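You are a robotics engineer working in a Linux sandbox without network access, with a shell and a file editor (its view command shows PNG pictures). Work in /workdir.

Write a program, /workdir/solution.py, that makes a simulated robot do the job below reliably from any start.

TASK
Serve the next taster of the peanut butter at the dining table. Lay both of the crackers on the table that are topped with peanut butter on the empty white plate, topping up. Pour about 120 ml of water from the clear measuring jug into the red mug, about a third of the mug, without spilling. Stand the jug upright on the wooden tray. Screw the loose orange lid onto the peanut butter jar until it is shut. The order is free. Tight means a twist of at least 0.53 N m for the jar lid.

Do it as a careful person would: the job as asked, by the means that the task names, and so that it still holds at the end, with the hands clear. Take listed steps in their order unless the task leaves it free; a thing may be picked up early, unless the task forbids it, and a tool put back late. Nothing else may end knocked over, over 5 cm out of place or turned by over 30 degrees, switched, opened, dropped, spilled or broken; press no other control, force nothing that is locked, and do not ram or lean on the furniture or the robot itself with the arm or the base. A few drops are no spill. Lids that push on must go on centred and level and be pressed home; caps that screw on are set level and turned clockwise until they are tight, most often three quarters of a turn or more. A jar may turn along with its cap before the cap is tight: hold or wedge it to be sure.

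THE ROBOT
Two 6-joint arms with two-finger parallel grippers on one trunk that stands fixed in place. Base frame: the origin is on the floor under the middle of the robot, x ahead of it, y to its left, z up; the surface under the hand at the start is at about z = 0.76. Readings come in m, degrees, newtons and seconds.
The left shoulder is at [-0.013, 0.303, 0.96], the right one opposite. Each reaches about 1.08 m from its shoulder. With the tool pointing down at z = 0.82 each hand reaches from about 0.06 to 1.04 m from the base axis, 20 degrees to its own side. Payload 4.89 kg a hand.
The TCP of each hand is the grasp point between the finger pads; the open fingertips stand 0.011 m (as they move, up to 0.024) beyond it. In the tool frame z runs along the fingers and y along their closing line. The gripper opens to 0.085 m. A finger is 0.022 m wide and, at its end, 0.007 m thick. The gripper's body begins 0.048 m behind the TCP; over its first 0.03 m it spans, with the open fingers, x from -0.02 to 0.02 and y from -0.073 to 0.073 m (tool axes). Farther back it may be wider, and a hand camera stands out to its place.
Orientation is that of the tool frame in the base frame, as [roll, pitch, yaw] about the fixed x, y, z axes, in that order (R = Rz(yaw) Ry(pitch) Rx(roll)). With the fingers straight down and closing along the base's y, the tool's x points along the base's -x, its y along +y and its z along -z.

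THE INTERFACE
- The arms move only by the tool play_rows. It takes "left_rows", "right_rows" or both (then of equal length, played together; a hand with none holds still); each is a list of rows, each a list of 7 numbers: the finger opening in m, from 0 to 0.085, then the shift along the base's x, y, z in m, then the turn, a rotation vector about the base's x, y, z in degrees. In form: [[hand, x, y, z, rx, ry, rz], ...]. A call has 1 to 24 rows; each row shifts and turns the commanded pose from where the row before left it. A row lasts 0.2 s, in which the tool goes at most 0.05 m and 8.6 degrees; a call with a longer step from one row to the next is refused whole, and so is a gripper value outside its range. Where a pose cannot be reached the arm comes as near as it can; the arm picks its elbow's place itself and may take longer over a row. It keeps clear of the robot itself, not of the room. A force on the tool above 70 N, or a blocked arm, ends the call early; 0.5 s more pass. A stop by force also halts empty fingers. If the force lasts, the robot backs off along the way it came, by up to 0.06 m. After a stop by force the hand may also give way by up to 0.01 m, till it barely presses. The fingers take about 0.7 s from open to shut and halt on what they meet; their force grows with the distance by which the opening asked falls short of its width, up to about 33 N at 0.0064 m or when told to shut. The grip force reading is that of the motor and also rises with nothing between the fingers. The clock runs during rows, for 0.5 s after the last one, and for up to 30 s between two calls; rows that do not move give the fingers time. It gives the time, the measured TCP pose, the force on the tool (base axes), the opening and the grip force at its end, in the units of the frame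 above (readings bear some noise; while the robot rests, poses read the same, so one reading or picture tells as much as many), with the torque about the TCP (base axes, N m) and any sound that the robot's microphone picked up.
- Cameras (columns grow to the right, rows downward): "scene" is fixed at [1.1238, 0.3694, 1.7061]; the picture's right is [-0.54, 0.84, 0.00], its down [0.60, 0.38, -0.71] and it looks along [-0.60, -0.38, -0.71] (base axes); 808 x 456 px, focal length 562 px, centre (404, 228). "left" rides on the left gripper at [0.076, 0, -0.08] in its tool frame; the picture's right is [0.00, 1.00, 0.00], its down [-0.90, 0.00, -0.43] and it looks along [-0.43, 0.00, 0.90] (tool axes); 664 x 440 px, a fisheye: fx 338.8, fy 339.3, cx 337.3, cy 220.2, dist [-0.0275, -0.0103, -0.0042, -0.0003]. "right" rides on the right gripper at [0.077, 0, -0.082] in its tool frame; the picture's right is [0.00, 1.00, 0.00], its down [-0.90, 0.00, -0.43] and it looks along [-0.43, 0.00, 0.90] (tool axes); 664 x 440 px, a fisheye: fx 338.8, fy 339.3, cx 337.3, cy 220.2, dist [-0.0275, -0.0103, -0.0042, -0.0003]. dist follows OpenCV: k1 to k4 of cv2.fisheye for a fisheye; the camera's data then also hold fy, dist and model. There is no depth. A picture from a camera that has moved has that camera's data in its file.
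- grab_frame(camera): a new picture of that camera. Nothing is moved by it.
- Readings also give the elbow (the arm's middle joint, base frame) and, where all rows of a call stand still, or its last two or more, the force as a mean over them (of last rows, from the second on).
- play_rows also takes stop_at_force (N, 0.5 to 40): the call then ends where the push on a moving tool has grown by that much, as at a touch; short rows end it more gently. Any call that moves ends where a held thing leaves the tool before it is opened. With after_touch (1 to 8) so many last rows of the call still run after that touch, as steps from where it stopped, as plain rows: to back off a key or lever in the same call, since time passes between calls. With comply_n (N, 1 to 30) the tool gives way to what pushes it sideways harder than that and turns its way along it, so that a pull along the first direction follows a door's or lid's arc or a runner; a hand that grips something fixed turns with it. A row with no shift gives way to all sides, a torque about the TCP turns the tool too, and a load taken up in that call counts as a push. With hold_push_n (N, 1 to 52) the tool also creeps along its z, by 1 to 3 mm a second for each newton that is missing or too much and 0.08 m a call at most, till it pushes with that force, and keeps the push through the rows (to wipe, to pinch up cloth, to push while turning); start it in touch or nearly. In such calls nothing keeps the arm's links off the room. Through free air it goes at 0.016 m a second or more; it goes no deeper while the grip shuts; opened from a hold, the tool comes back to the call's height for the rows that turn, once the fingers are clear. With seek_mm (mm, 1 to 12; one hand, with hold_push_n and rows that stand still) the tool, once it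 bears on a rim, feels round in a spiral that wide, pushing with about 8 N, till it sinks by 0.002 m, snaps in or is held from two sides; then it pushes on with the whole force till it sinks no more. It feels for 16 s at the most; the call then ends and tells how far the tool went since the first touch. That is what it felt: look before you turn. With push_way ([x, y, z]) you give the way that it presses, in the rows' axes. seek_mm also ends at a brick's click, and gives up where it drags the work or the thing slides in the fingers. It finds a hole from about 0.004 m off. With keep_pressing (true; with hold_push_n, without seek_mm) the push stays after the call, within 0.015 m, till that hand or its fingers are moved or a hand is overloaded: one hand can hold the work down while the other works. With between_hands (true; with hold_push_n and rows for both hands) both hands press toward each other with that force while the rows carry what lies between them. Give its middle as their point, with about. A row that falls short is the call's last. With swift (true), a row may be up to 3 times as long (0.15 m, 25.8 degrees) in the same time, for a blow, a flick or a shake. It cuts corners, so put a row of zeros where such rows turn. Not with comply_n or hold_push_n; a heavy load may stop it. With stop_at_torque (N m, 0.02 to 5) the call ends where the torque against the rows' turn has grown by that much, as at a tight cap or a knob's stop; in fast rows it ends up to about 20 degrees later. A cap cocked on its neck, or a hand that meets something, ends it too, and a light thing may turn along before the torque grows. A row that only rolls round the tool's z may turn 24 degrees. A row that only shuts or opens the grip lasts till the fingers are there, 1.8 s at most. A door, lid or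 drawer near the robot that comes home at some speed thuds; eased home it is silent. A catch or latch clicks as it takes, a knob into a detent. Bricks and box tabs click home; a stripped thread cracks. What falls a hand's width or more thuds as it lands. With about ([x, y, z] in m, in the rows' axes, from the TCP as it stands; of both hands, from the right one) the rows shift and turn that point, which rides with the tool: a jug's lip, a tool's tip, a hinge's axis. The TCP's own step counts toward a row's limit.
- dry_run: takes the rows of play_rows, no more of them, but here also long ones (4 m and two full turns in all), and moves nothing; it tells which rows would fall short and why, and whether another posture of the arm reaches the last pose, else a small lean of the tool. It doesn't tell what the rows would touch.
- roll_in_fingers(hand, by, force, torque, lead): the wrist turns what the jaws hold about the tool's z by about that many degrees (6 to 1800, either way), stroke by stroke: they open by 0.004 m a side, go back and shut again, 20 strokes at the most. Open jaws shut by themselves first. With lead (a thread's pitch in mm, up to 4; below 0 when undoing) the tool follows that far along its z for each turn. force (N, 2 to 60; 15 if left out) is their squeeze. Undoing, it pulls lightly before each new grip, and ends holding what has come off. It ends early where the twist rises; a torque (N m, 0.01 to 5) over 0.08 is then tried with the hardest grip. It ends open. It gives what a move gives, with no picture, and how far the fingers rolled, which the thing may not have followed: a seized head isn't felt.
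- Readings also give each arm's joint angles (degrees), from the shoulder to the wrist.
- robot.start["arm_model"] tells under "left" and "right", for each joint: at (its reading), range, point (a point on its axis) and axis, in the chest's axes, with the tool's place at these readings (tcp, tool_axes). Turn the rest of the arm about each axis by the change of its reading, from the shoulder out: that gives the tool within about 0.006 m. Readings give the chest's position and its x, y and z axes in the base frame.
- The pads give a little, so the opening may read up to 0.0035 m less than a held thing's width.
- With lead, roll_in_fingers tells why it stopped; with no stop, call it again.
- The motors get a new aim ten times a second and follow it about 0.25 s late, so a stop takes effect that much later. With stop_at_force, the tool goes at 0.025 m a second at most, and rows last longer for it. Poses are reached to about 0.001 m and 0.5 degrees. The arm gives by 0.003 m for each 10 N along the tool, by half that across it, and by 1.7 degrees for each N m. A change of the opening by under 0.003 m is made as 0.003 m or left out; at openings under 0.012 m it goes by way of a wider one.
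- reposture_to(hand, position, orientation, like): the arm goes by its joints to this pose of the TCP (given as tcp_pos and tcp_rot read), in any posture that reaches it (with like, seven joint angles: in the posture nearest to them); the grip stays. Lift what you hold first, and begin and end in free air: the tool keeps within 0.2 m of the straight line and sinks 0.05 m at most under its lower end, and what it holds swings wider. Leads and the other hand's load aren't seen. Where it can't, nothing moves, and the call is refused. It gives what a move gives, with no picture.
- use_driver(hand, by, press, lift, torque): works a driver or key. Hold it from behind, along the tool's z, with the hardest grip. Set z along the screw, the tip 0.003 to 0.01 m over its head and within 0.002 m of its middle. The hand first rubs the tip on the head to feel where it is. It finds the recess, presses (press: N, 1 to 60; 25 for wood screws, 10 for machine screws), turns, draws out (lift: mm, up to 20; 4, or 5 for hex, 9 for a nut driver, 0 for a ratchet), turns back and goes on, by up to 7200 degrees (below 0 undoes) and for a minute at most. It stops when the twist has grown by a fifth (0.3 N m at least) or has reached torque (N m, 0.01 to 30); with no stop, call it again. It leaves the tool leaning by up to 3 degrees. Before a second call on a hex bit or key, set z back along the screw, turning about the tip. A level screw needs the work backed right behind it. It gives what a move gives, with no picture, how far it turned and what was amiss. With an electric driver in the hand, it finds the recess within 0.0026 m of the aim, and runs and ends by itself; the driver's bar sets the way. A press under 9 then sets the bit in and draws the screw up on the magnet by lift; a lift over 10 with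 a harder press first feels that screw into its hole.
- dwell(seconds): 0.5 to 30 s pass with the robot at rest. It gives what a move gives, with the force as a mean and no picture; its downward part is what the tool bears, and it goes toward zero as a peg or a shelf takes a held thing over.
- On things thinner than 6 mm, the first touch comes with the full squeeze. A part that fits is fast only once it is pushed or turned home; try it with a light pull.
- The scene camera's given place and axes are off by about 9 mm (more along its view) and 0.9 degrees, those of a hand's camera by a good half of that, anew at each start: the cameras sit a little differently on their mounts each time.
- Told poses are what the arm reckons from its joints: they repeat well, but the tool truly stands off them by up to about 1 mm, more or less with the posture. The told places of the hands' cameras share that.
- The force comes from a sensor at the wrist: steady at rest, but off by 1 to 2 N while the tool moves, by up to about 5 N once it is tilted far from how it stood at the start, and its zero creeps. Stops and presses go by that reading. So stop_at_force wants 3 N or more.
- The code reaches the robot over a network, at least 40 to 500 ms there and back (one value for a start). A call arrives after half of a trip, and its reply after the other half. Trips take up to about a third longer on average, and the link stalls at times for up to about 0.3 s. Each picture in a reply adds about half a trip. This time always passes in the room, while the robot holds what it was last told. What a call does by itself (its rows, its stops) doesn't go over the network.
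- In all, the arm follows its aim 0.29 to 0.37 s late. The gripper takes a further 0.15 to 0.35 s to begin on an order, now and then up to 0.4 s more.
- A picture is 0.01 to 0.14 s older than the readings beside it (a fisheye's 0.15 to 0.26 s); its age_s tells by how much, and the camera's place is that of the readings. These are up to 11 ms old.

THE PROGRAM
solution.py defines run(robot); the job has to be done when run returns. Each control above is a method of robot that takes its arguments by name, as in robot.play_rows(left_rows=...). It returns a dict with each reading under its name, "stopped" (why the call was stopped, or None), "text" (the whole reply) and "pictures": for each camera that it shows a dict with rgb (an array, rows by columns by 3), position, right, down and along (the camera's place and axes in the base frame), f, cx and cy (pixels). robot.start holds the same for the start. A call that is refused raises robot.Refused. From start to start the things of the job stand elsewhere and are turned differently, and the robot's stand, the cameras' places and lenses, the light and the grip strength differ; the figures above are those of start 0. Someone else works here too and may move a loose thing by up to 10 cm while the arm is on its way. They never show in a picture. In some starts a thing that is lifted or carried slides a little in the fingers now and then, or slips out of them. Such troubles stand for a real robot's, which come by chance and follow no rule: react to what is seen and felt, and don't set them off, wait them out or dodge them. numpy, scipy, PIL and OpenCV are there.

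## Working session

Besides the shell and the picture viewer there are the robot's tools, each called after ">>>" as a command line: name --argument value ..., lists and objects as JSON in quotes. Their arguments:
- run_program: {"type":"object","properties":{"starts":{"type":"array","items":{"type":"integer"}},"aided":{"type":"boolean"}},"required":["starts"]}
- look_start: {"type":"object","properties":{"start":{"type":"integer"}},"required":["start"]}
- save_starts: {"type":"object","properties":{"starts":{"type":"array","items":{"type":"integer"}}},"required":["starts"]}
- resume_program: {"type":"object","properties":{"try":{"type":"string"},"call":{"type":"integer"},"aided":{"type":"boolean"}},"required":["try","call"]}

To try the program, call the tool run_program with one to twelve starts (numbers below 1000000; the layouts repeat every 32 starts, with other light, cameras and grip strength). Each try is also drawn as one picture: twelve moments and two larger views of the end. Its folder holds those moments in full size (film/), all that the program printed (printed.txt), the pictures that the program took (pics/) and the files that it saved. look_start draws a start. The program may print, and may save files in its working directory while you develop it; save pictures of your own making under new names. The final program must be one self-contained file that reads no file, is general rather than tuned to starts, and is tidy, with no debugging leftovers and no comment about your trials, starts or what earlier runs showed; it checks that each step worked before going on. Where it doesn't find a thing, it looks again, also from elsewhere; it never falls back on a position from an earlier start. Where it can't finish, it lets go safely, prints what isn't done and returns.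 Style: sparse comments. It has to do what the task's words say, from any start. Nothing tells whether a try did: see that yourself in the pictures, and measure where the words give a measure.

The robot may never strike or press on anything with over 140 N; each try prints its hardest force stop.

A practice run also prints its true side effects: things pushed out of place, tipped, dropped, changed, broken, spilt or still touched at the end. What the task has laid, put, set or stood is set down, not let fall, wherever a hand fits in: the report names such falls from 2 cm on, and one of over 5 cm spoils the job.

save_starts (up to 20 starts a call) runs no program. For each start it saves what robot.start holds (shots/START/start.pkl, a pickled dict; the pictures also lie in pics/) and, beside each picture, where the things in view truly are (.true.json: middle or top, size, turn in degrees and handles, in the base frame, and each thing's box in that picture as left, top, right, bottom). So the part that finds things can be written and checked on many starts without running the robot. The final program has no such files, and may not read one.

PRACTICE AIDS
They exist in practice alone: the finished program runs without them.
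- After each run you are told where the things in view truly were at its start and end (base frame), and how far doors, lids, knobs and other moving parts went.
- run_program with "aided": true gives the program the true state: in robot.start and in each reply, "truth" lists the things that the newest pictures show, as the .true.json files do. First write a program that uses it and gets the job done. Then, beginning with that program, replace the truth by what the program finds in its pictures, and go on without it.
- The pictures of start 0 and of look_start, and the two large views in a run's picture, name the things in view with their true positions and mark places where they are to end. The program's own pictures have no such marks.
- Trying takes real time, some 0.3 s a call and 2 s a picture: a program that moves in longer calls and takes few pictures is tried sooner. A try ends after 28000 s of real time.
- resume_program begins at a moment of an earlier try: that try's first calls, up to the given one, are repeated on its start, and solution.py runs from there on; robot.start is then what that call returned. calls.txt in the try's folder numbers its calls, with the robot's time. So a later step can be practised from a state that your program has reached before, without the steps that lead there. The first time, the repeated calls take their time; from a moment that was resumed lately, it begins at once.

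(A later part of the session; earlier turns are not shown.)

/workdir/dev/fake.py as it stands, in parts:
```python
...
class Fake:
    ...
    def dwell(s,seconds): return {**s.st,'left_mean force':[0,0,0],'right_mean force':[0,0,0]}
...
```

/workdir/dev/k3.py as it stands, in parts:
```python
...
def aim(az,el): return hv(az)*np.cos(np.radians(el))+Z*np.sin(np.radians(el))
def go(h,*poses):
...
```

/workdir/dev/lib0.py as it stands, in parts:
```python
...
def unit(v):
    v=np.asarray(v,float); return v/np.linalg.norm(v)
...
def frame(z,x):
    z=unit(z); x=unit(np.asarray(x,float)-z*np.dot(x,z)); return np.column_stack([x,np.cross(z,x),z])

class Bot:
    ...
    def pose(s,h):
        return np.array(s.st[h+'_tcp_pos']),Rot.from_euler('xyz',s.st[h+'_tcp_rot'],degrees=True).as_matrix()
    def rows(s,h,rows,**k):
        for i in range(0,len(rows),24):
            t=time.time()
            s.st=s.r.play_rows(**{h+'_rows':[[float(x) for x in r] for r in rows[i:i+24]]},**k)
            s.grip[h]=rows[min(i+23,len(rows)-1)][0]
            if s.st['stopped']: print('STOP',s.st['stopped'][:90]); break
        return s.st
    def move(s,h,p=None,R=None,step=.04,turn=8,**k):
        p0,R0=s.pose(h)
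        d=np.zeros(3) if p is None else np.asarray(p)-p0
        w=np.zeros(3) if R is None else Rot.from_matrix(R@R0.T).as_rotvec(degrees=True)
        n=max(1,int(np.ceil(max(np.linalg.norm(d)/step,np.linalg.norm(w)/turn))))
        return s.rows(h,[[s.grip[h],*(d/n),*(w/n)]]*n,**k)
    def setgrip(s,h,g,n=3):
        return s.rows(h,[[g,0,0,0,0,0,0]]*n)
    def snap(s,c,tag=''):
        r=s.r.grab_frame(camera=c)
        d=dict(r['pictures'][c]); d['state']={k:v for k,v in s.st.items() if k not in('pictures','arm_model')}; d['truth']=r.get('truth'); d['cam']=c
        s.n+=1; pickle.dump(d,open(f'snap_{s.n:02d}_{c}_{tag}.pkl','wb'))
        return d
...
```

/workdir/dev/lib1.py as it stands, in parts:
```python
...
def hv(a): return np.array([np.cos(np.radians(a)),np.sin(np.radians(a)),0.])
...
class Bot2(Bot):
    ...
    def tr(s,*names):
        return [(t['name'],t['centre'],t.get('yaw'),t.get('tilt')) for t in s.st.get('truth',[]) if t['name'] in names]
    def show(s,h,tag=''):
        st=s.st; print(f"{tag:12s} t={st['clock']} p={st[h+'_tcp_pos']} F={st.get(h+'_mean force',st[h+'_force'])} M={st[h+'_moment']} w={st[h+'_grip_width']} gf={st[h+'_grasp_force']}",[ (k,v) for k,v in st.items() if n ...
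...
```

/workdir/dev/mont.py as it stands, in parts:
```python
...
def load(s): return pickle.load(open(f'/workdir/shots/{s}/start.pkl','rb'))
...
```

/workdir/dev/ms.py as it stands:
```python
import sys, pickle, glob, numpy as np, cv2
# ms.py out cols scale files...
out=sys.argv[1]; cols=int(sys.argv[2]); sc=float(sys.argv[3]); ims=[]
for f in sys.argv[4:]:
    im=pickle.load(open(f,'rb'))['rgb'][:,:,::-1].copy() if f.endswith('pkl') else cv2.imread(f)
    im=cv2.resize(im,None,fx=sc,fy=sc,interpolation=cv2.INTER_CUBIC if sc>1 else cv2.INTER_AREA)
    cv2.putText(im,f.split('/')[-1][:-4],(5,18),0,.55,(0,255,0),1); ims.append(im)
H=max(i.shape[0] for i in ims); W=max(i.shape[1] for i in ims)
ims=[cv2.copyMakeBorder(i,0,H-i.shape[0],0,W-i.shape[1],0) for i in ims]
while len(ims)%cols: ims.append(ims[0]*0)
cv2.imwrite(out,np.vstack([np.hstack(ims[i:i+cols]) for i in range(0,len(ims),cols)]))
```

```bash
cd /workdir; tail -3 runs/006_start0/calls.txt; tail -3 runs/009_start0/calls.txt; cat > /tmp/t.py <<'E'
exec(open('dev/k3.py').read().split("if __name__")[0])
for H in((.45,-.15,1.0),(.42,-.15,.98),(.45,-.1,1.0)):
    for az in(110,120,130):
        for el in(20,30):
            z=aim(az,el); Rr=frame(z,Z); ax=unit(np.cross(-Z,z))
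            print('over',H,az,el,'R',go('right',(H,frame(-Z,hv(az+20))),(H,frame(aim(az+20,-20),Z)),(H,Rr)))
            for sg in(1,-1):
                Rl=frame(-z,sg*Rr[:,1]); print('      L',Rl[:,0].round(1),go('left',(H,frame(-Z,Rl[:,0])),(H,Rl)))
E
python3 /tmp/t.py; python3 - <<'E'
import pickle,glob
for f in sorted(glob.glob('/workdir/runs/0*_start0/snap*.pkl')):
    for t in pickle.load(open(f,'rb'))['truth'] or []:
        if 'lid' in t['name']: print(f,t); raise SystemExit
E
```

```text
102 187.4 s dwell
103 187.6 s grab_frame
104 189.3 s play_rows
144 254.5 s dwell
145 254.7 s grab_frame
146 256.0 s play_rows
over (0.45, -0.15, 1.0) 110 20 R q=[-10.  37. 102.  14.  35. -31.] w1=[ 0.56 -0.5   1.  ] w2=[ 0.59 -0.37  1.  ] minq5=35
      L [ 0.9  0.3 -0. ] q=[  32.   30.  119.  214.   55. -105.] w1=[0.4  0.19 0.99] w2=[0.34 0.09 0.99] minq5=55
      L [-0.9 -0.3  0. ] q=[ 32.  30. 119. 214.  55.  75.] w1=[0.4  0.19 0.99] w2=[0.34 0.09 0.99] minq5=55
over (0.45, -0.15, 1.0) 110 30 R q=[ -8.  45. 100.   4.  40. -44.] w1=[ 0.58 -0.48  0.94] w2=[ 0.6  -0.36  0.94] minq5=38
      L [ 0.9  0.3 -0. ] q=[  34.   24.  118.  196.   59. -110.] w1=[0.4  0.18 1.04] w2=[0.33 0.08 1.04] minq5=59
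      L [-0.9 -0.3  0. ] q=[ 34.  24. 118. 196.  59.  70.] w1=[0.4  0.18 1.04] w2=[0.33 0.08 1.04] minq5=59
over (0.45, -0.15, 1.0) 120 20 R q=[ -7.  40.  97.  15.  41. -24.] w1=[ 0.6  -0.48  1.  ] w2=[ 0.62 -0.35  1.  ] minq5=41
      L [ 0.9  0.5 -0. ] q=[ 37.  30. 120. 218.  68. -98.] w1=[0.38 0.17 0.99] w2=[0.31 0.07 0.99] minq5=68
      L [-0.9 -0.5  0. ] q=[ 37.  30. 120. 218.  68.  82.] w1=[0.38 0.17 0.99] w2=[0.31 0.07 0.99] minq5=68
over (0.45, -0.15, 1.0) 120 30 R q=[ -5.  46.  94.   6.  45. -35.] w1=[ 0.61 -0.46  0.95] w2=[ 0.63 -0.34  0.95] minq5=44
      L [ 0.9  0.5 -0. ] q=[  38.   24.  119.  201.   71. -102.] w1=[0.38 0.16 1.04] w2=[0.3  0.06 1.04] minq5=71
      L [-0.9 -0.5  0. ] q=[ 38.  24. 119. 201.  71.  78.] w1=[0.38 0.16 1.04] w2=[0.3  0.06 1.04] minq5=71
over (0.45, -0.15, 1.0) 130 20 R q=[ -4.  43.  90.  15.  48. -19.] w1=[ 0.63 -0.45  1.01] w2=[ 0.64 -0.33  1.01] minq5=48
      L [ 0.8  0.6 -0. ] q=[ 42.  30. 120. 220.  82. -93.] w1=[0.36 0.14 0.99] w2=[0.28 0.05 0.99] minq5=82
      L [-0.8 -0.6  0. ] q=[ 42.  30. 120. 220.  82.  87.] w1=[0.36 0.14 0.99] w2=[0.28 0.05 0.99] minq5=82
over (0.45, -0.15, 1.0) 130 30 R q=[ -3.  48.  89.   7.  50. -28.] w1=[ 0.64 -0.44  0.96] w2=[ 0.65 -0.31  0.96] minq5=50
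      L [ 0.8  0.6 -0. ] q=[ 42.  24. 118. 203.  83. -94.] w1=[0.36 0.14 1.03] w2=[0.28 0.04 1.03] minq5=83
      L [-0.8 -0.6  0. ] q=[ 42.  24. 118. 203.  83.  86.] w1=[0.36 0.14 1.03] w2=[0.28 0.04 1.03] minq5=83
over (0.42, -0.15, 0.98) 110 20 R q=[-10.  37. 108.  19.  36. -30.] w1=[ 0.53 -0.5   0.98] w2=[ 0.56 -0.37  0.98] minq5=36
      L [ 0.9  0.3 -0. ] q=[  34.   31.  123.  220.   57. -104.] w1=[0.38 0.19 0.97] w2=[0.31 0.09 0.97] minq5=57
      L [-0.9 -0.3  0. ] q=[ 34.  31. 123. 220.  57.  76.] w1=[0.38 0.19 0.97] w2=[0.31 0.09 0.97] minq5=57
over (0.42, -0.15, 0.98) 110 30 R q=[ -8.  45. 105.   9.  40. -43.] w1=[ 0.55 -0.48  0.92] w2=[ 0.57 -0.36  0.92] minq5=38
      L [ 0.9  0.3 -0. ] q=[  36.   25.  122.  202.   61. -109.] w1=[0.38 0.18 1.02] w2=[0.3  0.08 1.02] minq5=61
      L [-0.9 -0.3  0. ] q=[ 36.  25. 122. 202.  61.  71.] w1=[0.38 0.18 1.02] w2=[0.3  0.08 1.02] minq5=61
over (0.42, -0.15, 0.98) 120 20 R q=[ -7.  39. 102.  21.  42. -24.] w1=[ 0.57 -0.48  0.98] w2=[ 0.58 -0.35  0.98] minq5=42
      L [ 0.9  0.5 -0. ] q=[ 39.  31. 123. 223.  70. -97.] w1=[0.36 0.17 0.97] w2=[0.28 0.07 0.97] minq5=70
      L [-0.9 -0.5  0. ] q=[ 39.  31. 123. 223.  70.  83.] w1=[0.36 0.17 0.97] w2=[0.28 0.07 0.97] minq5=70
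over (0.42, -0.15, 0.98) 120 30 R q=[ -6.  46. 100.  11.  45. -35.] w1=[ 0.58 -0.46  0.93] w2=[ 0.59 -0.34  0.93] minq5=44
      L [ 0.9  0.5 -0. ] q=[  40.   25.  122.  206.   73. -100.] w1=[0.36 0.16 1.02] w2=[0.28 0.07 1.02] minq5=73
      L [-0.9 -0.5  0. ] q=[ 40.  25. 122. 206.  73.  80.] w1=[0.36 0.16 1.02] w2=[0.28 0.07 1.02] minq5=73
over (0.42, -0.15, 0.98) 130 20 R q=[ -4.  42.  97.  21.  48. -19.] w1=[ 0.6  -0.45  0.99] w2=[ 0.61 -0.33  0.99] minq5=48
      L [ 0.8  0.6 -0. ] q=[ 44.  32. 122. 224.  85. -92.] w1=[0.34 0.14 0.97] w2=[0.25 0.05 0.97] minq5=85
      L [-0.8 -0.6  0. ] q=[ 44.  32. 122. 224.  85.  88.] w1=[0.34 0.14 0.97] w2=[0.25 0.05 0.97] minq5=85
over (0.42, -0.15, 0.98) 130 30 R q=[ -3.  48.  95.  12.  51. -28.] w1=[ 0.61 -0.44  0.94] w2=[ 0.62 -0.31  0.94] minq5=50
      L [ 0.8  0.6 -0. ] q=[ 45.  26. 121. 207.  85. -93.] w1=[0.34 0.14 1.01] w2=[0.25 0.05 1.01] minq5=85
      L [-0.8 -0.6  0. ] q=[ 45.  26. 121. 207.  85.  87.] w1=[0.34 0.14 1.01] w2=[0.25 0.05 1.01] minq5=85
over (0.45, -0.1, 1.0) 110 20 R q=[ -3.  40.  99.   7.  30. -38.] w1=[ 0.59 -0.44  0.99] w2=[ 0.6  -0.32  0.99] minq5=30
      L [ 0.9  0.3 -0. ] q=[  27.   26.  126.  216.   50. -108.] w1=[0.39 0.25 0.99] w2=[0.33 0.13 0.99] minq5=50
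      L [-0.9 -0.3  0. ] q=[ 27.  26. 126. 216.  50.  72.] w1=[0.39 0.25 0.99] w2=[0.33 0.13 0.99] minq5=50
over (0.45, -0.1, 1.0) 110 30 R q=[ -1.  47.  97.  -4.  36. -52.] w1=[ 0.6  -0.43  0.93] w2=[ 0.61 -0.3   0.93] minq5=32
      L [ 0.9  0.3 -0. ] q=[  28.   20.  125.  197.   55. -114.] w1=[0.38 0.24 1.04] w2=[0.32 0.13 1.04] minq5=55
      L [-0.9 -0.3  0. ] q=[ 28.  20. 125. 197.  55.  66.] w1=[0.38 0.24 1.04] w2=[0.32 0.13 1.04] minq5=55
over (0.45, -0.1, 1.0) 120 20 R q=[ -1.  42.  94.  10.  37. -29.] w1=[ 0.62 -0.43  1.  ] w2=[ 0.62 -0.3   1.  ] minq5=37
      L [ 0.9  0.5 -0. ] q=[  31.   26.  127.  221.   63. -101.] w1=[0.37 0.23 0.99] w2=[0.3  0.12 0.99] minq5=63
      L [-0.9 -0.5  0. ] q=[ 31.  26. 127. 221.  63.  79.] w1=[0.37 0.23 0.99] w2=[0.3  0.12 0.99] minq5=63
over (0.45, -0.1, 1.0) 120 30 R q=[  1.  48.  91.   0.  41. -41.] w1=[ 0.63 -0.41  0.94] w2=[ 0.63 -0.28  0.94] minq5=39
      L [ 0.9  0.5 -0. ] q=[  32.   20.  125.  202.   66. -105.] w1=[0.37 0.22 1.04] w2=[0.3  0.11 1.04] minq5=66
      L [-0.9 -0.5  0. ] q=[ 32.  20. 126. 202.  66.  75.] w1=[0.37 0.22 1.04] w2=[0.3  0.11 1.04] minq5=66
over (0.45, -0.1, 1.0) 130 20 R q=[  1.  44.  87.  12.  43. -23.] w1=[ 0.65 -0.4   1.  ] w2=[ 0.65 -0.27  1.  ] minq5=43
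      L [ 0.8  0.6 -0. ] q=[ 36.  27. 127. 223.  77. -95.] w1=[0.35 0.2  0.99] w2=[0.28 0.1  0.99] minq5=77
      L [-0.8 -0.6  0. ] q=[ 36.  27. 127. 223.  77.  85.] w1=[0.35 0.2  0.99] w2=[0.28 0.09 0.99] minq5=77
over (0.45, -0.1, 1.0) 130 30 R q=[  3.  50.  85.   2.  46. -33.] w1=[ 0.66 -0.38  0.95] w2=[ 0.65 -0.26  0.95] minq5=46
      L [ 0.8  0.6 -0. ] q=[ 37.  20. 125. 205.  79. -97.] w1=[0.35 0.19 1.04] w2=[0.27 0.09 1.04] minq5=79
      L [-0.8 -0.6  0. ] q=[ 37.  20. 125. 205.  79.  83.] w1=[0.35 0.19 1.04] w2=[0.27 0.09 1.04] minq5=79
/workdir/runs/003_start0/snap_01_right_cracker.pkl {'name': 'jar lid', 'centre': [0.599, -0.256, 0.77], 'size': [0.073, 0.073, 0.018], 'yaw': -180.0, 'tilt': 180, 'foot_top_z': [0.76, 0.779]}
```

```bash
cd /workdir; cat > dev/e7.py <<'E'
def aim(az,el): return hv(az)*np.cos(np.radians(el))+Z*np.sin(np.radians(el))
def run(robot):
    b=Bot2(robot); L,Rt='left','right'
    W=np.array([.42,-.17,.76]); jar=np.array([.778,-.453,.76]); lid=np.array([.599,-.256,.761])
    b.move(L,[*b.pose(L)[0][:2],1.1],g=.085); b.move(L,[.4,.25,1.1],frame(-Z,hv(180)))
    Rd=frame(-Z,hv(150))
    b.move(Rt,jar+.2*Z,Rd,g=.085); b.snap(Rt,'jar'); b.move(Rt,jar+.066*Z,step=.02); b.setgrip(Rt,0,4); b.show(Rt,'jar')
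    b.move(Rt,jar+.13*Z,step=.02); b.move(Rt,W+.13*Z); b.snap(Rt,'jarheld'); b.show(Rt,'jar up'); b.move(Rt,W+.075*Z,step=.02); b.move(Rt,W+.06*Z,step=.004,stop_at_force=5); b.show(Rt,'down')
    b.setgrip(Rt,.085,4); b.move(Rt,W+.2*Z)
    b.move(Rt,lid+.2*Z); b.move(Rt,lid+.12*Z); b.snap(Rt,'lid'); b.move(Rt,lid+.0185*Z,step=.02,hold=1); b.setgrip(Rt,0,4); b.show(Rt,'lid')
    b.move(Rt,lid+.2*Z,step=.02); b.snap(Rt,'lidheld')
    H=np.array([.45,-.15,1.0]); z=aim(115,20); Rr=frame(z,Z)
    b.move(Rt,H,frame(aim(135,-30),Z)); b.move(Rt,H,Rr); b.snap(Rt,'offer'); print(b.tr('jar lid'))
    Rl=frame(-z,-Rr[:,1]*np.sign(Rr[0,1]))
    b.move(L,H+z*.12+.1*Z,frame(-Z,Rl[:,0])); b.move(L,H+z*.12,Rl); b.snap(L,'meet')
    b.move(L,H+z*.019,step=.01,hold=2); b.show(L,'at lid'); b.snap(L,'atlid'); b.setgrip(L,0,4); b.show(L,'shut'); b.show(Rt,'shut')
    b.setgrip(Rt,.085,4); b.move(Rt,H-z*.08,step=.02); b.snap(L,'got'); b.snap(Rt,'gave'); print(b.tr('jar lid'),b.pose(L))
    b.move(L,W+.3*Z+[0,.15,0],frame(-Z,hv(160)))
    zh=aim(110,-18); Rh=frame(zh,Z); P=W+.036*Z-.005*hv(110)
    b.move(Rt,P-zh*.09+.08*Z,Rh); b.move(Rt,P-zh*.09); b.snap(Rt,'side'); b.move(Rt,P,step=.015,hold=1); b.setgrip(Rt,0,4); b.show(Rt,'hold'); print(b.tr('peanut butter jar'))
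    b.move(L,W+.2*Z,frame(-Z,hv(155))); b.snap(L,'above'); b.move(L,W+.125*Z,step=.015); b.snap(Rt,'near'); b.show(L,'near')
    b.move(L,W+.09*Z,step=.003,stop_at_force=4); b.show(L,'touch'); b.snap(Rt,'on'); b.snap('scene','on'); print(b.tr('jar lid','peanut butter jar'))
E
cat dev/lib0.py dev/kin.py dev/lib1.py dev/e7.py > solution.py; python3 dev/fake.py -v | tail -40
```

```text
left [0.475 0.002 1.1  ] [32. 11. 84. 95. 90. 32.] w1 [0.46 0.16 1.34]
left [0.4  0.25 1.1 ] [  6. -19. 112.  93.  90.   6.] w1 [0.31 0.39 1.34]
right [ 0.778 -0.453  0.96 ] [-13.  33.  74. 107.  90.  17.] w1 [ 0.65 -0.55  1.2 ]
right [ 0.778 -0.453  0.826] [-13.  41.  82. 123.  90.  17.] w1 [ 0.65 -0.55  1.07]
right [ 0.778 -0.453  0.826] [-13.  41.  82. 123.  90.  17.] w1 [ 0.65 -0.55  1.07]
right [ 0.778 -0.453  0.89 ] [-13.  36.  79. 116.  90.  17.] w1 [ 0.65 -0.55  1.13]
right [ 0.42 -0.17  0.89] [ 17.   2. 128. 130.  90.  47.] w1 [ 0.36 -0.32  1.13]
right [ 0.42  -0.17   0.835] [ 17.   9. 131. 140.  90.  47.] w1 [ 0.36 -0.32  1.08]
right [ 0.42 -0.17  0.82] [ 17.  11. 132. 143.  90.  47.] w1 [ 0.36 -0.32  1.06]
right [ 0.42 -0.17  0.82] [ 17.  11. 132. 143.  90.  47.] w1 [ 0.36 -0.32  1.06]
right [ 0.42 -0.17  0.96] [ 17.  -4. 122. 118.  90.  47.] w1 [ 0.36 -0.32  1.2 ]
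right [ 0.599 -0.256  0.961] [  3.  13. 103. 116.  90.  33.] w1 [ 0.51 -0.39  1.2 ]
right [ 0.599 -0.256  0.881] [  3.  19. 109. 128.  90.  33.] w1 [ 0.51 -0.39  1.12]
right [ 0.599 -0.256  0.779] [  3.  29. 113. 142.  90.  33.] w1 [ 0.51 -0.39  1.02]
right [ 0.599 -0.256  0.779] [  3.  29. 113. 142.  90.  33.] w1 [ 0.51 -0.39  1.02]
right [ 0.599 -0.256  0.961] [  3.  13. 103. 116.  90.  33.] w1 [ 0.51 -0.39  1.2 ]
right [ 0.45 -0.15  1.  ] [-1. 16. 99. 64. 53. 26.] w1 [ 0.53 -0.42  1.2 ]
right [ 0.45 -0.15  1.  ] [ -8.  39. 100.  15.  38. -27.] w1 [ 0.58 -0.49  1.  ]
[(0, array([0., 0., 0.]), 0, 0)]
left [ 0.402 -0.048  1.141] [40. 10. 80. 89. 90. 65.] w1 [0.41 0.11 1.38]
left [ 0.402 -0.048  1.041] [ 25.  13. 137. 215.  53.  74.] w1 [0.32 0.29 1.03]
left [ 0.442 -0.134  1.006] [ 33.  27. 123. 217.  60.  78.] w1 [0.38 0.2  1.  ]
left [ 0.442 -0.134  1.006] [ 33.  27. 123. 217.  60.  78.] w1 [0.38 0.2  1.  ]
right [ 0.45 -0.15  1.  ] [ -8.  39. 100.  15.  38. -27.] w1 [ 0.58 -0.49  1.  ]
right [ 0.482 -0.218  0.973] [-15.  43.  96.  19.  44. -22.] w1 [ 0.59 -0.56  0.98]
[(0, array([0., 0., 0.]), 0, 0)] (array([ 0.4424, -0.1338,  1.0064]), array([[-0.9063, -0.1445,  0.3971],
       [-0.4226,  0.3099, -0.8517],
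       [ 0.    , -0.9397, -0.342 ]]))
left [ 0.42 -0.02  1.06] [ 37.   9.  92. 101.  90.  17.] w1 [0.42 0.14 1.3 ]
right [ 0.451 -0.255  0.904] [-23.  20. 118.  73.  46.  18.] w1 [ 0.44 -0.57  1.07]
right [ 0.451 -0.255  0.824] [-23.  30. 120.  85.  46.  18.] w1 [ 0.44 -0.57  0.99]
right [ 0.422 -0.175  0.796] [-14.  32. 126.  98.  38.  25.] w1 [ 0.42 -0.5   0.96]
right [ 0.422 -0.175  0.796] [-14.  32. 126.  98.  38.  25.] w1 [ 0.42 -0.5   0.96]
[(0, array([0., 0., 0.]), 0, 0)]
left [ 0.42 -0.17  0.96] [ 47.  29.  80. 109.  90.  22.] w1 [ 0.45 -0.01  1.2 ]
left [ 0.42  -0.17   0.885] [ 47.  33.  85. 119.  90.  22.] w1 [ 0.45 -0.01  1.13]
left [ 0.42 -0.17  0.85] [ 47.  36.  87. 123.  90.  22.] w1 [ 0.45 -0.01  1.09]
[(0, array([0., 0., 0.]), 0, 0)]
```

>>> resume_program --try "006_start0" --call 104 --aided true

```text
start 0: the program ran to its end; ended at 284 s after 61 calls; force stops 0; side effects: peanut jar was pushed out of place; peanut jar is still touched; peanut jar/cap is still touched; picture: runs/011_start0/film.png
truly, at the start (base frame, m): topped cracker middle [0.564, -0.432, 0.762], turned -31.0 degrees; snack plate middle [0.62, -0.08, 0.77], turned -180.0 degrees; topped cracker middle [0.503, -0.284, 0.762], turned 75.0 degrees; measuring jug middle [0.404, -0.119, 0.832], turned 58.0 degrees; mug middle [0.263, 0.11, 0.807], turned -115.0 degrees; wooden tray middle [0.335, 0.376, 0.791], turned -95.0 degrees; peanut butter jar middle [0.778, -0.453, 0.808], turned 126.0 degrees; mini pumpkin middle [0.39, -0.728, 0.957], turned -160.0 degrees; pine cone middle [0.629, -0.709, 0.943], turned -160.0 degrees; silk flower bunch middle [0.374, -0.855, 1.049], turned 180.0 degrees; pepper shaker cap middle [0.603, -0.682, 0.864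], turned -180.0 degrees; frozen button middle [0.443, -0.674, 0.837], slid to -0.0 (shut 0.0, open 0.002); painted pumpkin middle [0.592, -0.818, 0.983], turned 180.0 degrees; reheat button middle [0.443, -0.674, 0.813], slid to -0.0 (shut 0.0, open 0.002); salt shaker cap middle [0.663, -0.682, 0.864], turned -180.0 degrees; brew button middle [0.82, -0.662, 1.02], slid to -0.0 (shut 0.0, open 0.002)
truly, at the end (base frame, m): topped cracker middle [0.564, -0.432, 0.762], turned -31.0 degrees; snack plate middle [0.62, -0.08, 0.77], turned -180.0 degrees; topped cracker middle [0.503, -0.284, 0.762], turned 75.0 degrees; measuring jug middle [0.245, -0.054, 0.832], turned -95.0 degrees; mug middle [0.263, 0.11, 0.807], turned -115.0 degrees; wooden tray middle [0.335, 0.376, 0.791], turned -95.0 degrees; peanut butter jar middle [0.42, -0.17, 0.808], turned 128.0 degrees; jar lid middle [0.42, -0.17, 0.853], turned -145.0 degrees; peanut butter dollop middle [0.502, -0.285, 0.768]; tasting card middle [0.679, -0.309, 0.76], its own corners [[0.771, -0.254, 0.76], [0.599, -0.239, 0.76], [0.588, -0.364, 0.76], [0.76, -0.38, 0.76]], 100% lying open; peanut butter dollop middle [0.565, -0.432, 0.769]; teaspoon middle [0.705, 0.085, 0.767], turned -85.0 degrees; teaspoon middle [0.762, 0.09, 0.767], turned -92.0 degrees
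truly, parts that move: frozen button slides from 0 (shut) to 2 (open) mm: -0 at the start, -0 to -0 on the way, -0 at the end; reheat button slides from 0 (shut) to 2 (open) mm: -0 at the start, -0 to -0 on the way, -0 at the end; brew button slides from 0 (shut) to 2 (open) mm: -0 at the start, -0 to -0 on the way, -0 at the end; stop button slides from 0 (shut) to 2 (open) mm: -0 at the start, -0 to -0 on the way, -0 at the end; browning dial turns from 0 (shut) to 250 (open) degrees: 100 at the start, 100 to 100 on the way, 100 at the end; cancel button slides from 0 (shut) to 2 (open) mm: -0 at the start, -0 to -0 on the way, -0 at the end
jar          t=209.2 p=[0.7779, -0.4524, 0.8258] F=[-0.25, -0.52, 1.29] M=[0.08, -0.01, 0.01] w=0.0703 gf=32.7 []
jar up       t=215.1 p=[0.4197, -0.1703, 0.8904] F=[-0.32, -0.58, -2.1] M=[0.08, -0.05, 0.02] w=0.0703 gf=32.3 []
STOP stopped in row 4 (right hand): the force on the tool changed by as much as was asked; the 
down         t=218.2 p=[0.4199, -0.1693, 0.8257] F=[0.2, -0.1, -2.3] M=[0.03, 0.02, 0.01] w=0.0703 gf=32.2 []
lid          t=231.9 p=[0.5999, -0.2559, 0.7789] F=[-0.45, -0.47, 1.62] M=[0.03, -0.04, 0.0] w=0.0725 gf=32.6 []
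[('jar lid', [0.446, -0.142, 1.003], -124.0, 70)]
at lid       t=251.4 p=[0.4417, -0.1344, 1.0058] F=[1.87, -0.64, 1.9] M=[0.22, 0.33, -0.13] w=0.0851 gf=0.1 []
shut         t=254.6 p=[0.4416, -0.1341, 1.0068] F=[1.83, -0.72, 3.83] M=[0.35, 0.27, -0.43] w=0.0729 gf=32.7 []
shut         t=254.6 p=[0.4494, -0.1501, 0.9995] F=[-4.67, -0.33, -3.77] M=[-0.19, 0.36, -0.25] w=0.0725 gf=32.0 []
[('jar lid', [0.446, -0.142, 1.003], -124.0, 70)] (array([ 0.4416, -0.1341,  1.0065]), array([[-0.9033, -0.1497,  0.402 ],
       [-0.4289,  0.3076, -0.8494],
       [ 0.0035, -0.9397, -0.342 ]]))
hold         t=272.5 p=[0.4208, -0.1747, 0.796] F=[-2.07, -0.29, 0.33] M=[-0.12, -0.11, -0.23] w=0.0707 gf=32.6 []
[('peanut butter jar', [0.419, -0.169, 0.808], 127.0, 0)]
near         t=278.4 p=[0.4201, -0.1699, 0.8847] F=[-0.2, -0.16, 1.17] M=[0.03, -0.03, 0.02] w=0.0729 gf=32.7 []
STOP stopped in row 10 (left hand): the force on the tool changed by as much as was asked; the 
touch        t=281.2 p=[0.4194, -0.1699, 0.8626] F=[0.1, 0.4, 0.6] M=[-0.05, 0.26, 0.02] w=0.0729 gf=32.4 []
[('peanut butter jar', [0.42, -0.17, 0.808], 127.0, 0), ('jar lid', [0.42, -0.17, 0.853], -145.0, 0)]
```

```bash
cd /workdir; python3 dev/ms.py out/a.png 4 0.7 runs/011_start0/snap_*.pkl; tail -2 runs/011_start0/calls.txt
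```

```text
164 283.6 s dwell
165 283.8 s grab_frame
```

View /workdir/out/a.png

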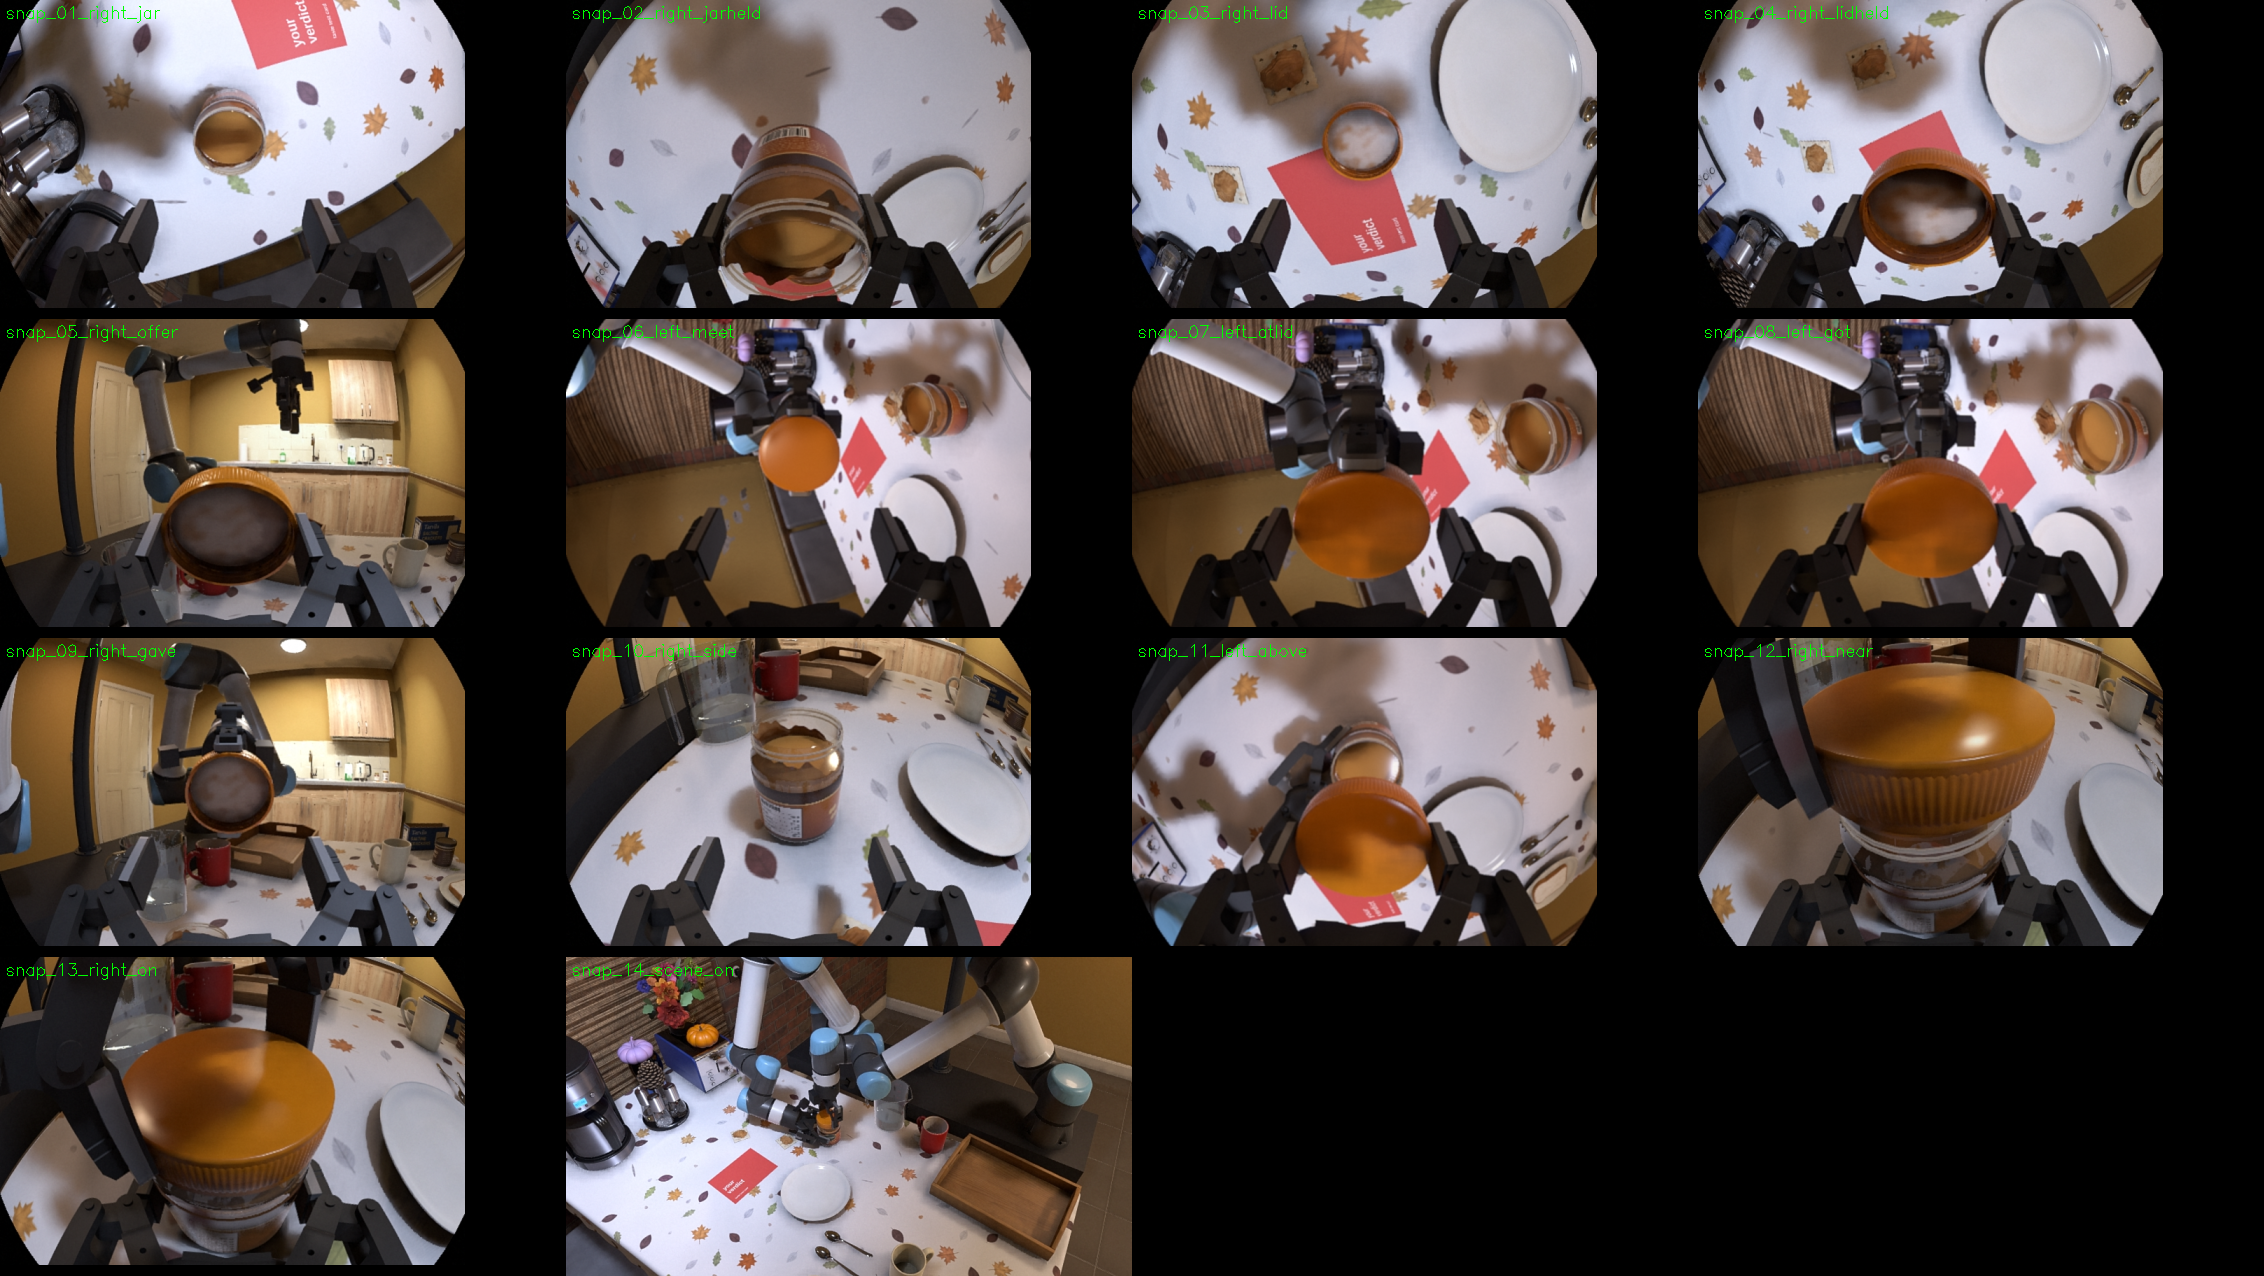

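View /workdir/runs/011_start0/film.png

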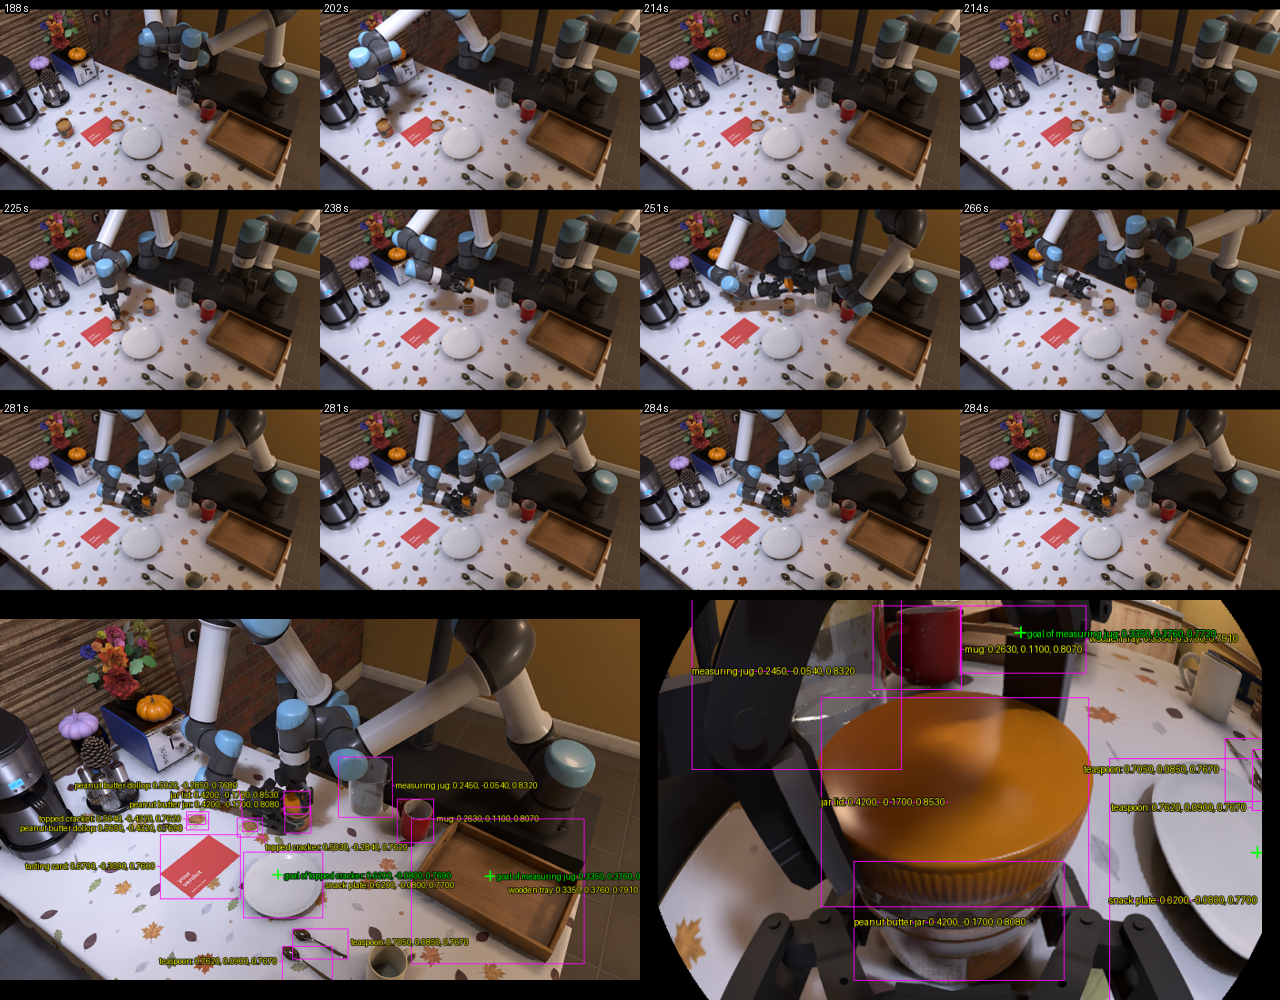

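```bash
cd /workdir
cat > dev/e8.py <<'E'
def run(robot):
    b=Bot2(robot); L,Rt='left','right'
    b.st=robot.dwell(seconds=.5); b.grip={L:0,Rt:0}; b.show(L,'start'); b.show(Rt,'start')
    for k in range(8):
        for j in range(3):
            r=b.rows(L,[[0,0,0,0,0,0,-5]]*6,hold_push_n=6,stop_at_torque=.7); b.show(L,f'turn{k}.{j}'); print('      R',r['right_force'],r['right_moment'],r['left_tcp_rot'],b.tr('jar lid','peanut butter jar'))
            if r['stopped']: break
        if r['stopped']: print(r['text']); break
        b.setgrip(L,.085,3); b.move(L,[.42,-.17,b.pose(L)[0][2]],frame(-Z,hv(155))); b.setgrip(L,0,4); b.show(L,'regrip')
    b.st=robot.dwell(seconds=.5); b.show(L,'end'); b.show(Rt,'end'); b.snap(Rt,'tight')
E
cat dev/lib0.py dev/kin.py dev/lib1.py dev/e8.py > solution.py
```

```text
(no output)
```

>>> resume_program --try "011_start0" --call 165 --aided true

```text
start 0: the program ran to its end; ended at 305 s after 12 calls; force stops 0; side effects: peanut jar/cap is still touched; picture: runs/012_start0/film.png
truly, at the start (base frame, m): topped cracker middle [0.564, -0.432, 0.762], turned -31.0 degrees; snack plate middle [0.62, -0.08, 0.77], turned -180.0 degrees; topped cracker middle [0.503, -0.284, 0.762], turned 75.0 degrees; measuring jug middle [0.404, -0.119, 0.832], turned 58.0 degrees; mug middle [0.263, 0.11, 0.807], turned -115.0 degrees; wooden tray middle [0.335, 0.376, 0.791], turned -95.0 degrees; peanut butter jar middle [0.778, -0.453, 0.808], turned 126.0 degrees; mini pumpkin middle [0.39, -0.728, 0.957], turned -160.0 degrees; pine cone middle [0.629, -0.709, 0.943], turned -160.0 degrees; silk flower bunch middle [0.374, -0.855, 1.049], turned 180.0 degrees; pepper shaker cap middle [0.603, -0.682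, 0.864], turned -180.0 degrees; frozen button middle [0.443, -0.674, 0.837], slid to -0.0 (shut 0.0, open 0.002); painted pumpkin middle [0.592, -0.818, 0.983], turned 180.0 degrees; reheat button middle [0.443, -0.674, 0.813], slid to -0.0 (shut 0.0, open 0.002); salt shaker cap middle [0.663, -0.682, 0.864], turned -180.0 degrees; brew button middle [0.82, -0.662, 1.02], slid to -0.0 (shut 0.0, open 0.002)
truly, at the end (base frame, m): topped cracker middle [0.564, -0.432, 0.762], turned -31.0 degrees; snack plate middle [0.62, -0.08, 0.77], turned -180.0 degrees; topped cracker middle [0.503, -0.284, 0.762], turned 75.0 degrees; measuring jug middle [0.245, -0.054, 0.832], turned -95.0 degrees; mug middle [0.263, 0.11, 0.807], turned -115.0 degrees; wooden tray middle [0.335, 0.376, 0.791], turned -95.0 degrees; peanut butter jar middle [0.78, -0.445, 0.808], turned 124.0 degrees; jar lid middle [0.441, -0.145, 0.816], turned 63.0 degrees; peanut butter dollop middle [0.502, -0.285, 0.768]; tasting card middle [0.672, -0.315, 0.76], its own corners [[0.769, -0.271, 0.76], [0.601, -0.237, 0.76], [0.575, -0.36, 0.76], [0.744, -0.394, 0.76]], 100% lying open; peanut butter dollop middle [0.565, -0.432, 0.769]; teaspoon middle [0.705, 0.085, 0.767], turned -85.0 degrees; teaspoon middle [0.762, 0.09, 0.767], turned -92.0 degrees
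truly, parts that move: frozen button slides from 0 (shut) to 2 (open) mm: -0 at the start, -0 to -0 on the way, -0 at the end; reheat button slides from 0 (shut) to 2 (open) mm: -0 at the start, -0 to -0 on the way, -0 at the end; brew button slides from 0 (shut) to 2 (open) mm: -0 at the start, -0 to -0 on the way, -0 at the end; browning dial turns from 0 (shut) to 250 (open) degrees: 100 at the start, 100 to 100 on the way, 100 at the end
 butter jar', [0.78, -0.445, 0.808], 124.0, 0), ('jar lid', [0.42, -0.172, 0.832], -177.0, 1)]
turn0.1      t=289.1 p=[0.4198, -0.1696, 0.8382] F=[0.2, 1.1, 1.8] M=[-0.02, -0.04, 0.04] w=0.0729 gf=32.2 []
      R [-2.5, -0.7, -0.6] [-0.13, -0.13, -0.2] [179.8, 0.1, 94.9] [('peanut butter jar', [0.78, -0.445, 0.808], 124.0, 0), ('jar lid', [0.42, -0.172, 0.825], 153.0, 0)]
turn0.2      t=291.0 p=[0.4213, -0.1697, 0.8368] F=[2.4, 2.6, 5.8] M=[-0.15, -0.09, 0.13] w=0.0729 gf=32.0 []
      R [-4.7, -2.1, -0.3] [0.08, -0.1, -0.33] [179.7, -0.2, 65.0] [('peanut butter jar', [0.78, -0.445, 0.808], 124.0, 0), ('jar lid', [0.42, -0.171, 0.824], 123.0, 1)]
regrip       t=299.3 p=[0.4214, -0.1684, 0.839] F=[1.8, 4.84, 8.15] M=[0.21, -0.29, 0.22] w=0.0052 gf=30.6 []
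turn1.0      t=301.2 p=[0.4198, -0.1701, 0.8438] F=[-0.4, 1.5, 11.1] M=[-0.08, -0.13, 0.04] w=0.0 gf=23.2 []
      R [-2.0, -1.4, -11.1] [-0.04, -0.02, -0.26] [-179.9, 0.5, 124.9] [('peanut butter jar', [0.78, -0.445, 0.808], 124.0, 0), ('jar lid', [0.442, -0.145, 0.814], 62.0, 6)]
STOP stopped in row 3 (left hand): the held thing left the tool; the commanded pose is now the 
turn1.1      t=302.3 p=[0.4188, -0.1704, 0.845] F=[-0.3, 0.6, 2.5] M=[-0.05, -0.04, 0.0] w=0.0 gf=25.1 []
      R [-2.0, -0.6, -2.2] [-0.06, -0.07, -0.24] [180.0, 0.3, 121.0] [('peanut butter jar', [0.78, -0.445, 0.808], 124.0, 0), ('jar lid', [0.441, -0.145, 0.816], 63.0, 9)]
clock: 302.3
left_tcp_pos: [0.4188, -0.1704, 0.845]
left_tcp_rot: [180.0, 0.3, 121.0]
left_force: [-0.3, 0.6, 2.5]
left_moment: [-0.05, -0.04, 0.0]
left_grip_width: 0.0
left_grasp_force: 25.1
left_joint angles: [47.5, 36.0, 0.0, 87.6, 123.9, 90.0, -11.5]
left_elbow: [0.2238, 0.2311, 1.3038]
right_tcp_pos: [0.4215, -0.1745, 0.7905]
right_tcp_rot: [-179.4, -72.2, 109.8]
right_force: [-2.0, -0.6, -2.2]
right_moment: [-0.06, -0.07, -0.24]
right_grip_width: 0.0
right_grasp_force: 27.0
right_joint angles: [-13.8, 32.9, 0.0, 125.9, 98.5, 38.1, 24.3]
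right_elbow: [0.286, -0.4678, 1.3172]
left joints allow a turn about the tool's z of: [160.0, -180.0]
chest position: [0.0, -0.0001, 0.9601]
chest axes: [[1.0, 0.0, 0.0], [0.0, 1.0, 0.0], [0.0, 0.0, 1.0]]
stopped in row 3 (left hand): the held thing left the tool; the commanded pose is now the measured one
end          t=303.5 p=[0.4189, -0.1703, 0.845] F=[-0.29, 0.44, 2.08] M=[-0.05, -0.02, 0.0] w=0.0 gf=25.4 []
end          t=303.5 p=[0.4214, -0.1745, 0.7904] F=[-2.2, -0.49, -1.8] M=[-0.09, -0.08, -0.26] w=0.0 gf=26.8 []
```

```bash
cd /workdir; head -c 1500 runs/012_start0/printed.txt; echo; sed -n '100,120p' runs/011_start0/calls.txt | tr '\n' ';'; echo;  sed -n '100,120p' runs/012_start0/calls.txt | tr '\n' ';'; ls runs/012_start0/film
```

```text
start        t=285.2 p=[0.4199, -0.1703, 0.8507] F=[-0.03, -0.09, 1.08] M=[-0.06, 0.05, 0.01] w=0.0729 gf=31.9 []
start        t=285.2 p=[0.4215, -0.1747, 0.7916] F=[-2.29, 0.4, -0.04] M=[-0.14, -0.14, -0.22] w=0.0 gf=26.2 []
turn0.0      t=287.2 p=[0.4199, -0.1702, 0.8442] F=[-0.4, 0.0, 1.2] M=[0.0, -0.05, 0.01] w=0.0729 gf=32.2 []
      R [-2.3, 0.4, 0.1] [-0.16, -0.14, -0.21] [179.8, 0.2, 125.0] [('peanut butter jar', [0.78, -0.445, 0.808], 124.0, 0), ('jar lid', [0.42, -0.172, 0.832], -177.0, 1)]
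turn0.1      t=289.1 p=[0.4198, -0.1696, 0.8382] F=[0.2, 1.1, 1.8] M=[-0.02, -0.04, 0.04] w=0.0729 gf=32.2 []
      R [-2.5, -0.7, -0.6] [-0.13, -0.13, -0.2] [179.8, 0.1, 94.9] [('peanut butter jar', [0.78, -0.445, 0.808], 124.0, 0), ('jar lid', [0.42, -0.172, 0.825], 153.0, 0)]
turn0.2      t=291.0 p=[0.4213, -0.1697, 0.8368] F=[2.4, 2.6, 5.8] M=[-0.15, -0.09, 0.13] w=0.0729 gf=32.0 []
      R [-4.7, -2.1, -0.3] [0.08, -0.1, -0.33] [179.7, -0.2, 65.0] [('peanut butter jar', [0.78, -0.445, 0.808], 124.0, 0), ('jar lid', [0.42, -0.171, 0.824], 123.0, 1)]
regrip       t=299.3 p=[0.4214, -0.1684, 0.839] F=[1.8, 4.84, 8.15] M=[0.21, -0.29, 0.22] w=0.0052 gf=30.6 []
turn1.0      t=301.2 p=[0.4198, -0.1701, 0.8438] F=[-0.4, 1.5, 11.1] M=[-0.08, -0.13, 0.04] w=0.0 gf=23.2 []
      R [-2.0, -1.4, -11.1] [-0.04, -0.02, -0.26] [-179.9, 0.5, 124.9] [('peanut butter jar', [0.78, -0.445, 0.808], 124.0, 0), ('jar lid', [0.442, -0.145, 0.814], 62.0, 6)]
STOP stopped in row 3 (left hand): the he
100 186.2 s dwell;101 186.3 s grab_frame;102 187.4 s dwell;103 187.6 s grab_frame;104 189.3 s play_rows;105 191.1 s play_rows;106 196.6 s play_rows;107 202.2 s play_rows;108 203.4 s play_rows;109 204.5 s dwell;110 204.6 s grab_frame;111 206.8 s play_rows;112 209.2 s play_rows;113 210.9 s play_rows;114 214.0 s play_rows;115 215.1 s dwell;116 215.2 s grab_frame;117 216.6 s play_rows;118 218.2 s play_rows;119 220.1 s play_rows;120 221.6 s play_rows;
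100 186.2 s dwell;101 186.3 s grab_frame;102 187.4 s dwell;103 187.6 s grab_frame;104 189.3 s play_rows;105 191.1 s play_rows;106 196.6 s play_rows;107 202.2 s play_rows;108 203.4 s play_rows;109 204.5 s dwell;110 204.6 s grab_frame;111 206.8 s play_rows;112 209.2 s play_rows;113 210.8 s play_rows;114 214.0 s play_rows;115 215.1 s dwell;116 215.2 s grab_frame;117 216.6 s play_rows;118 218.1 s play_rows;119 220.5 s play_rows;120 222.0 s play_rows;00_188s.png
01_202s.png
02_214s.png
03_226s.png
04_239s.png
05_253s.png
06_253s.png
07_267s.png
08_282s.png
09_284s.png
10_299s.png
11_305s.png
```

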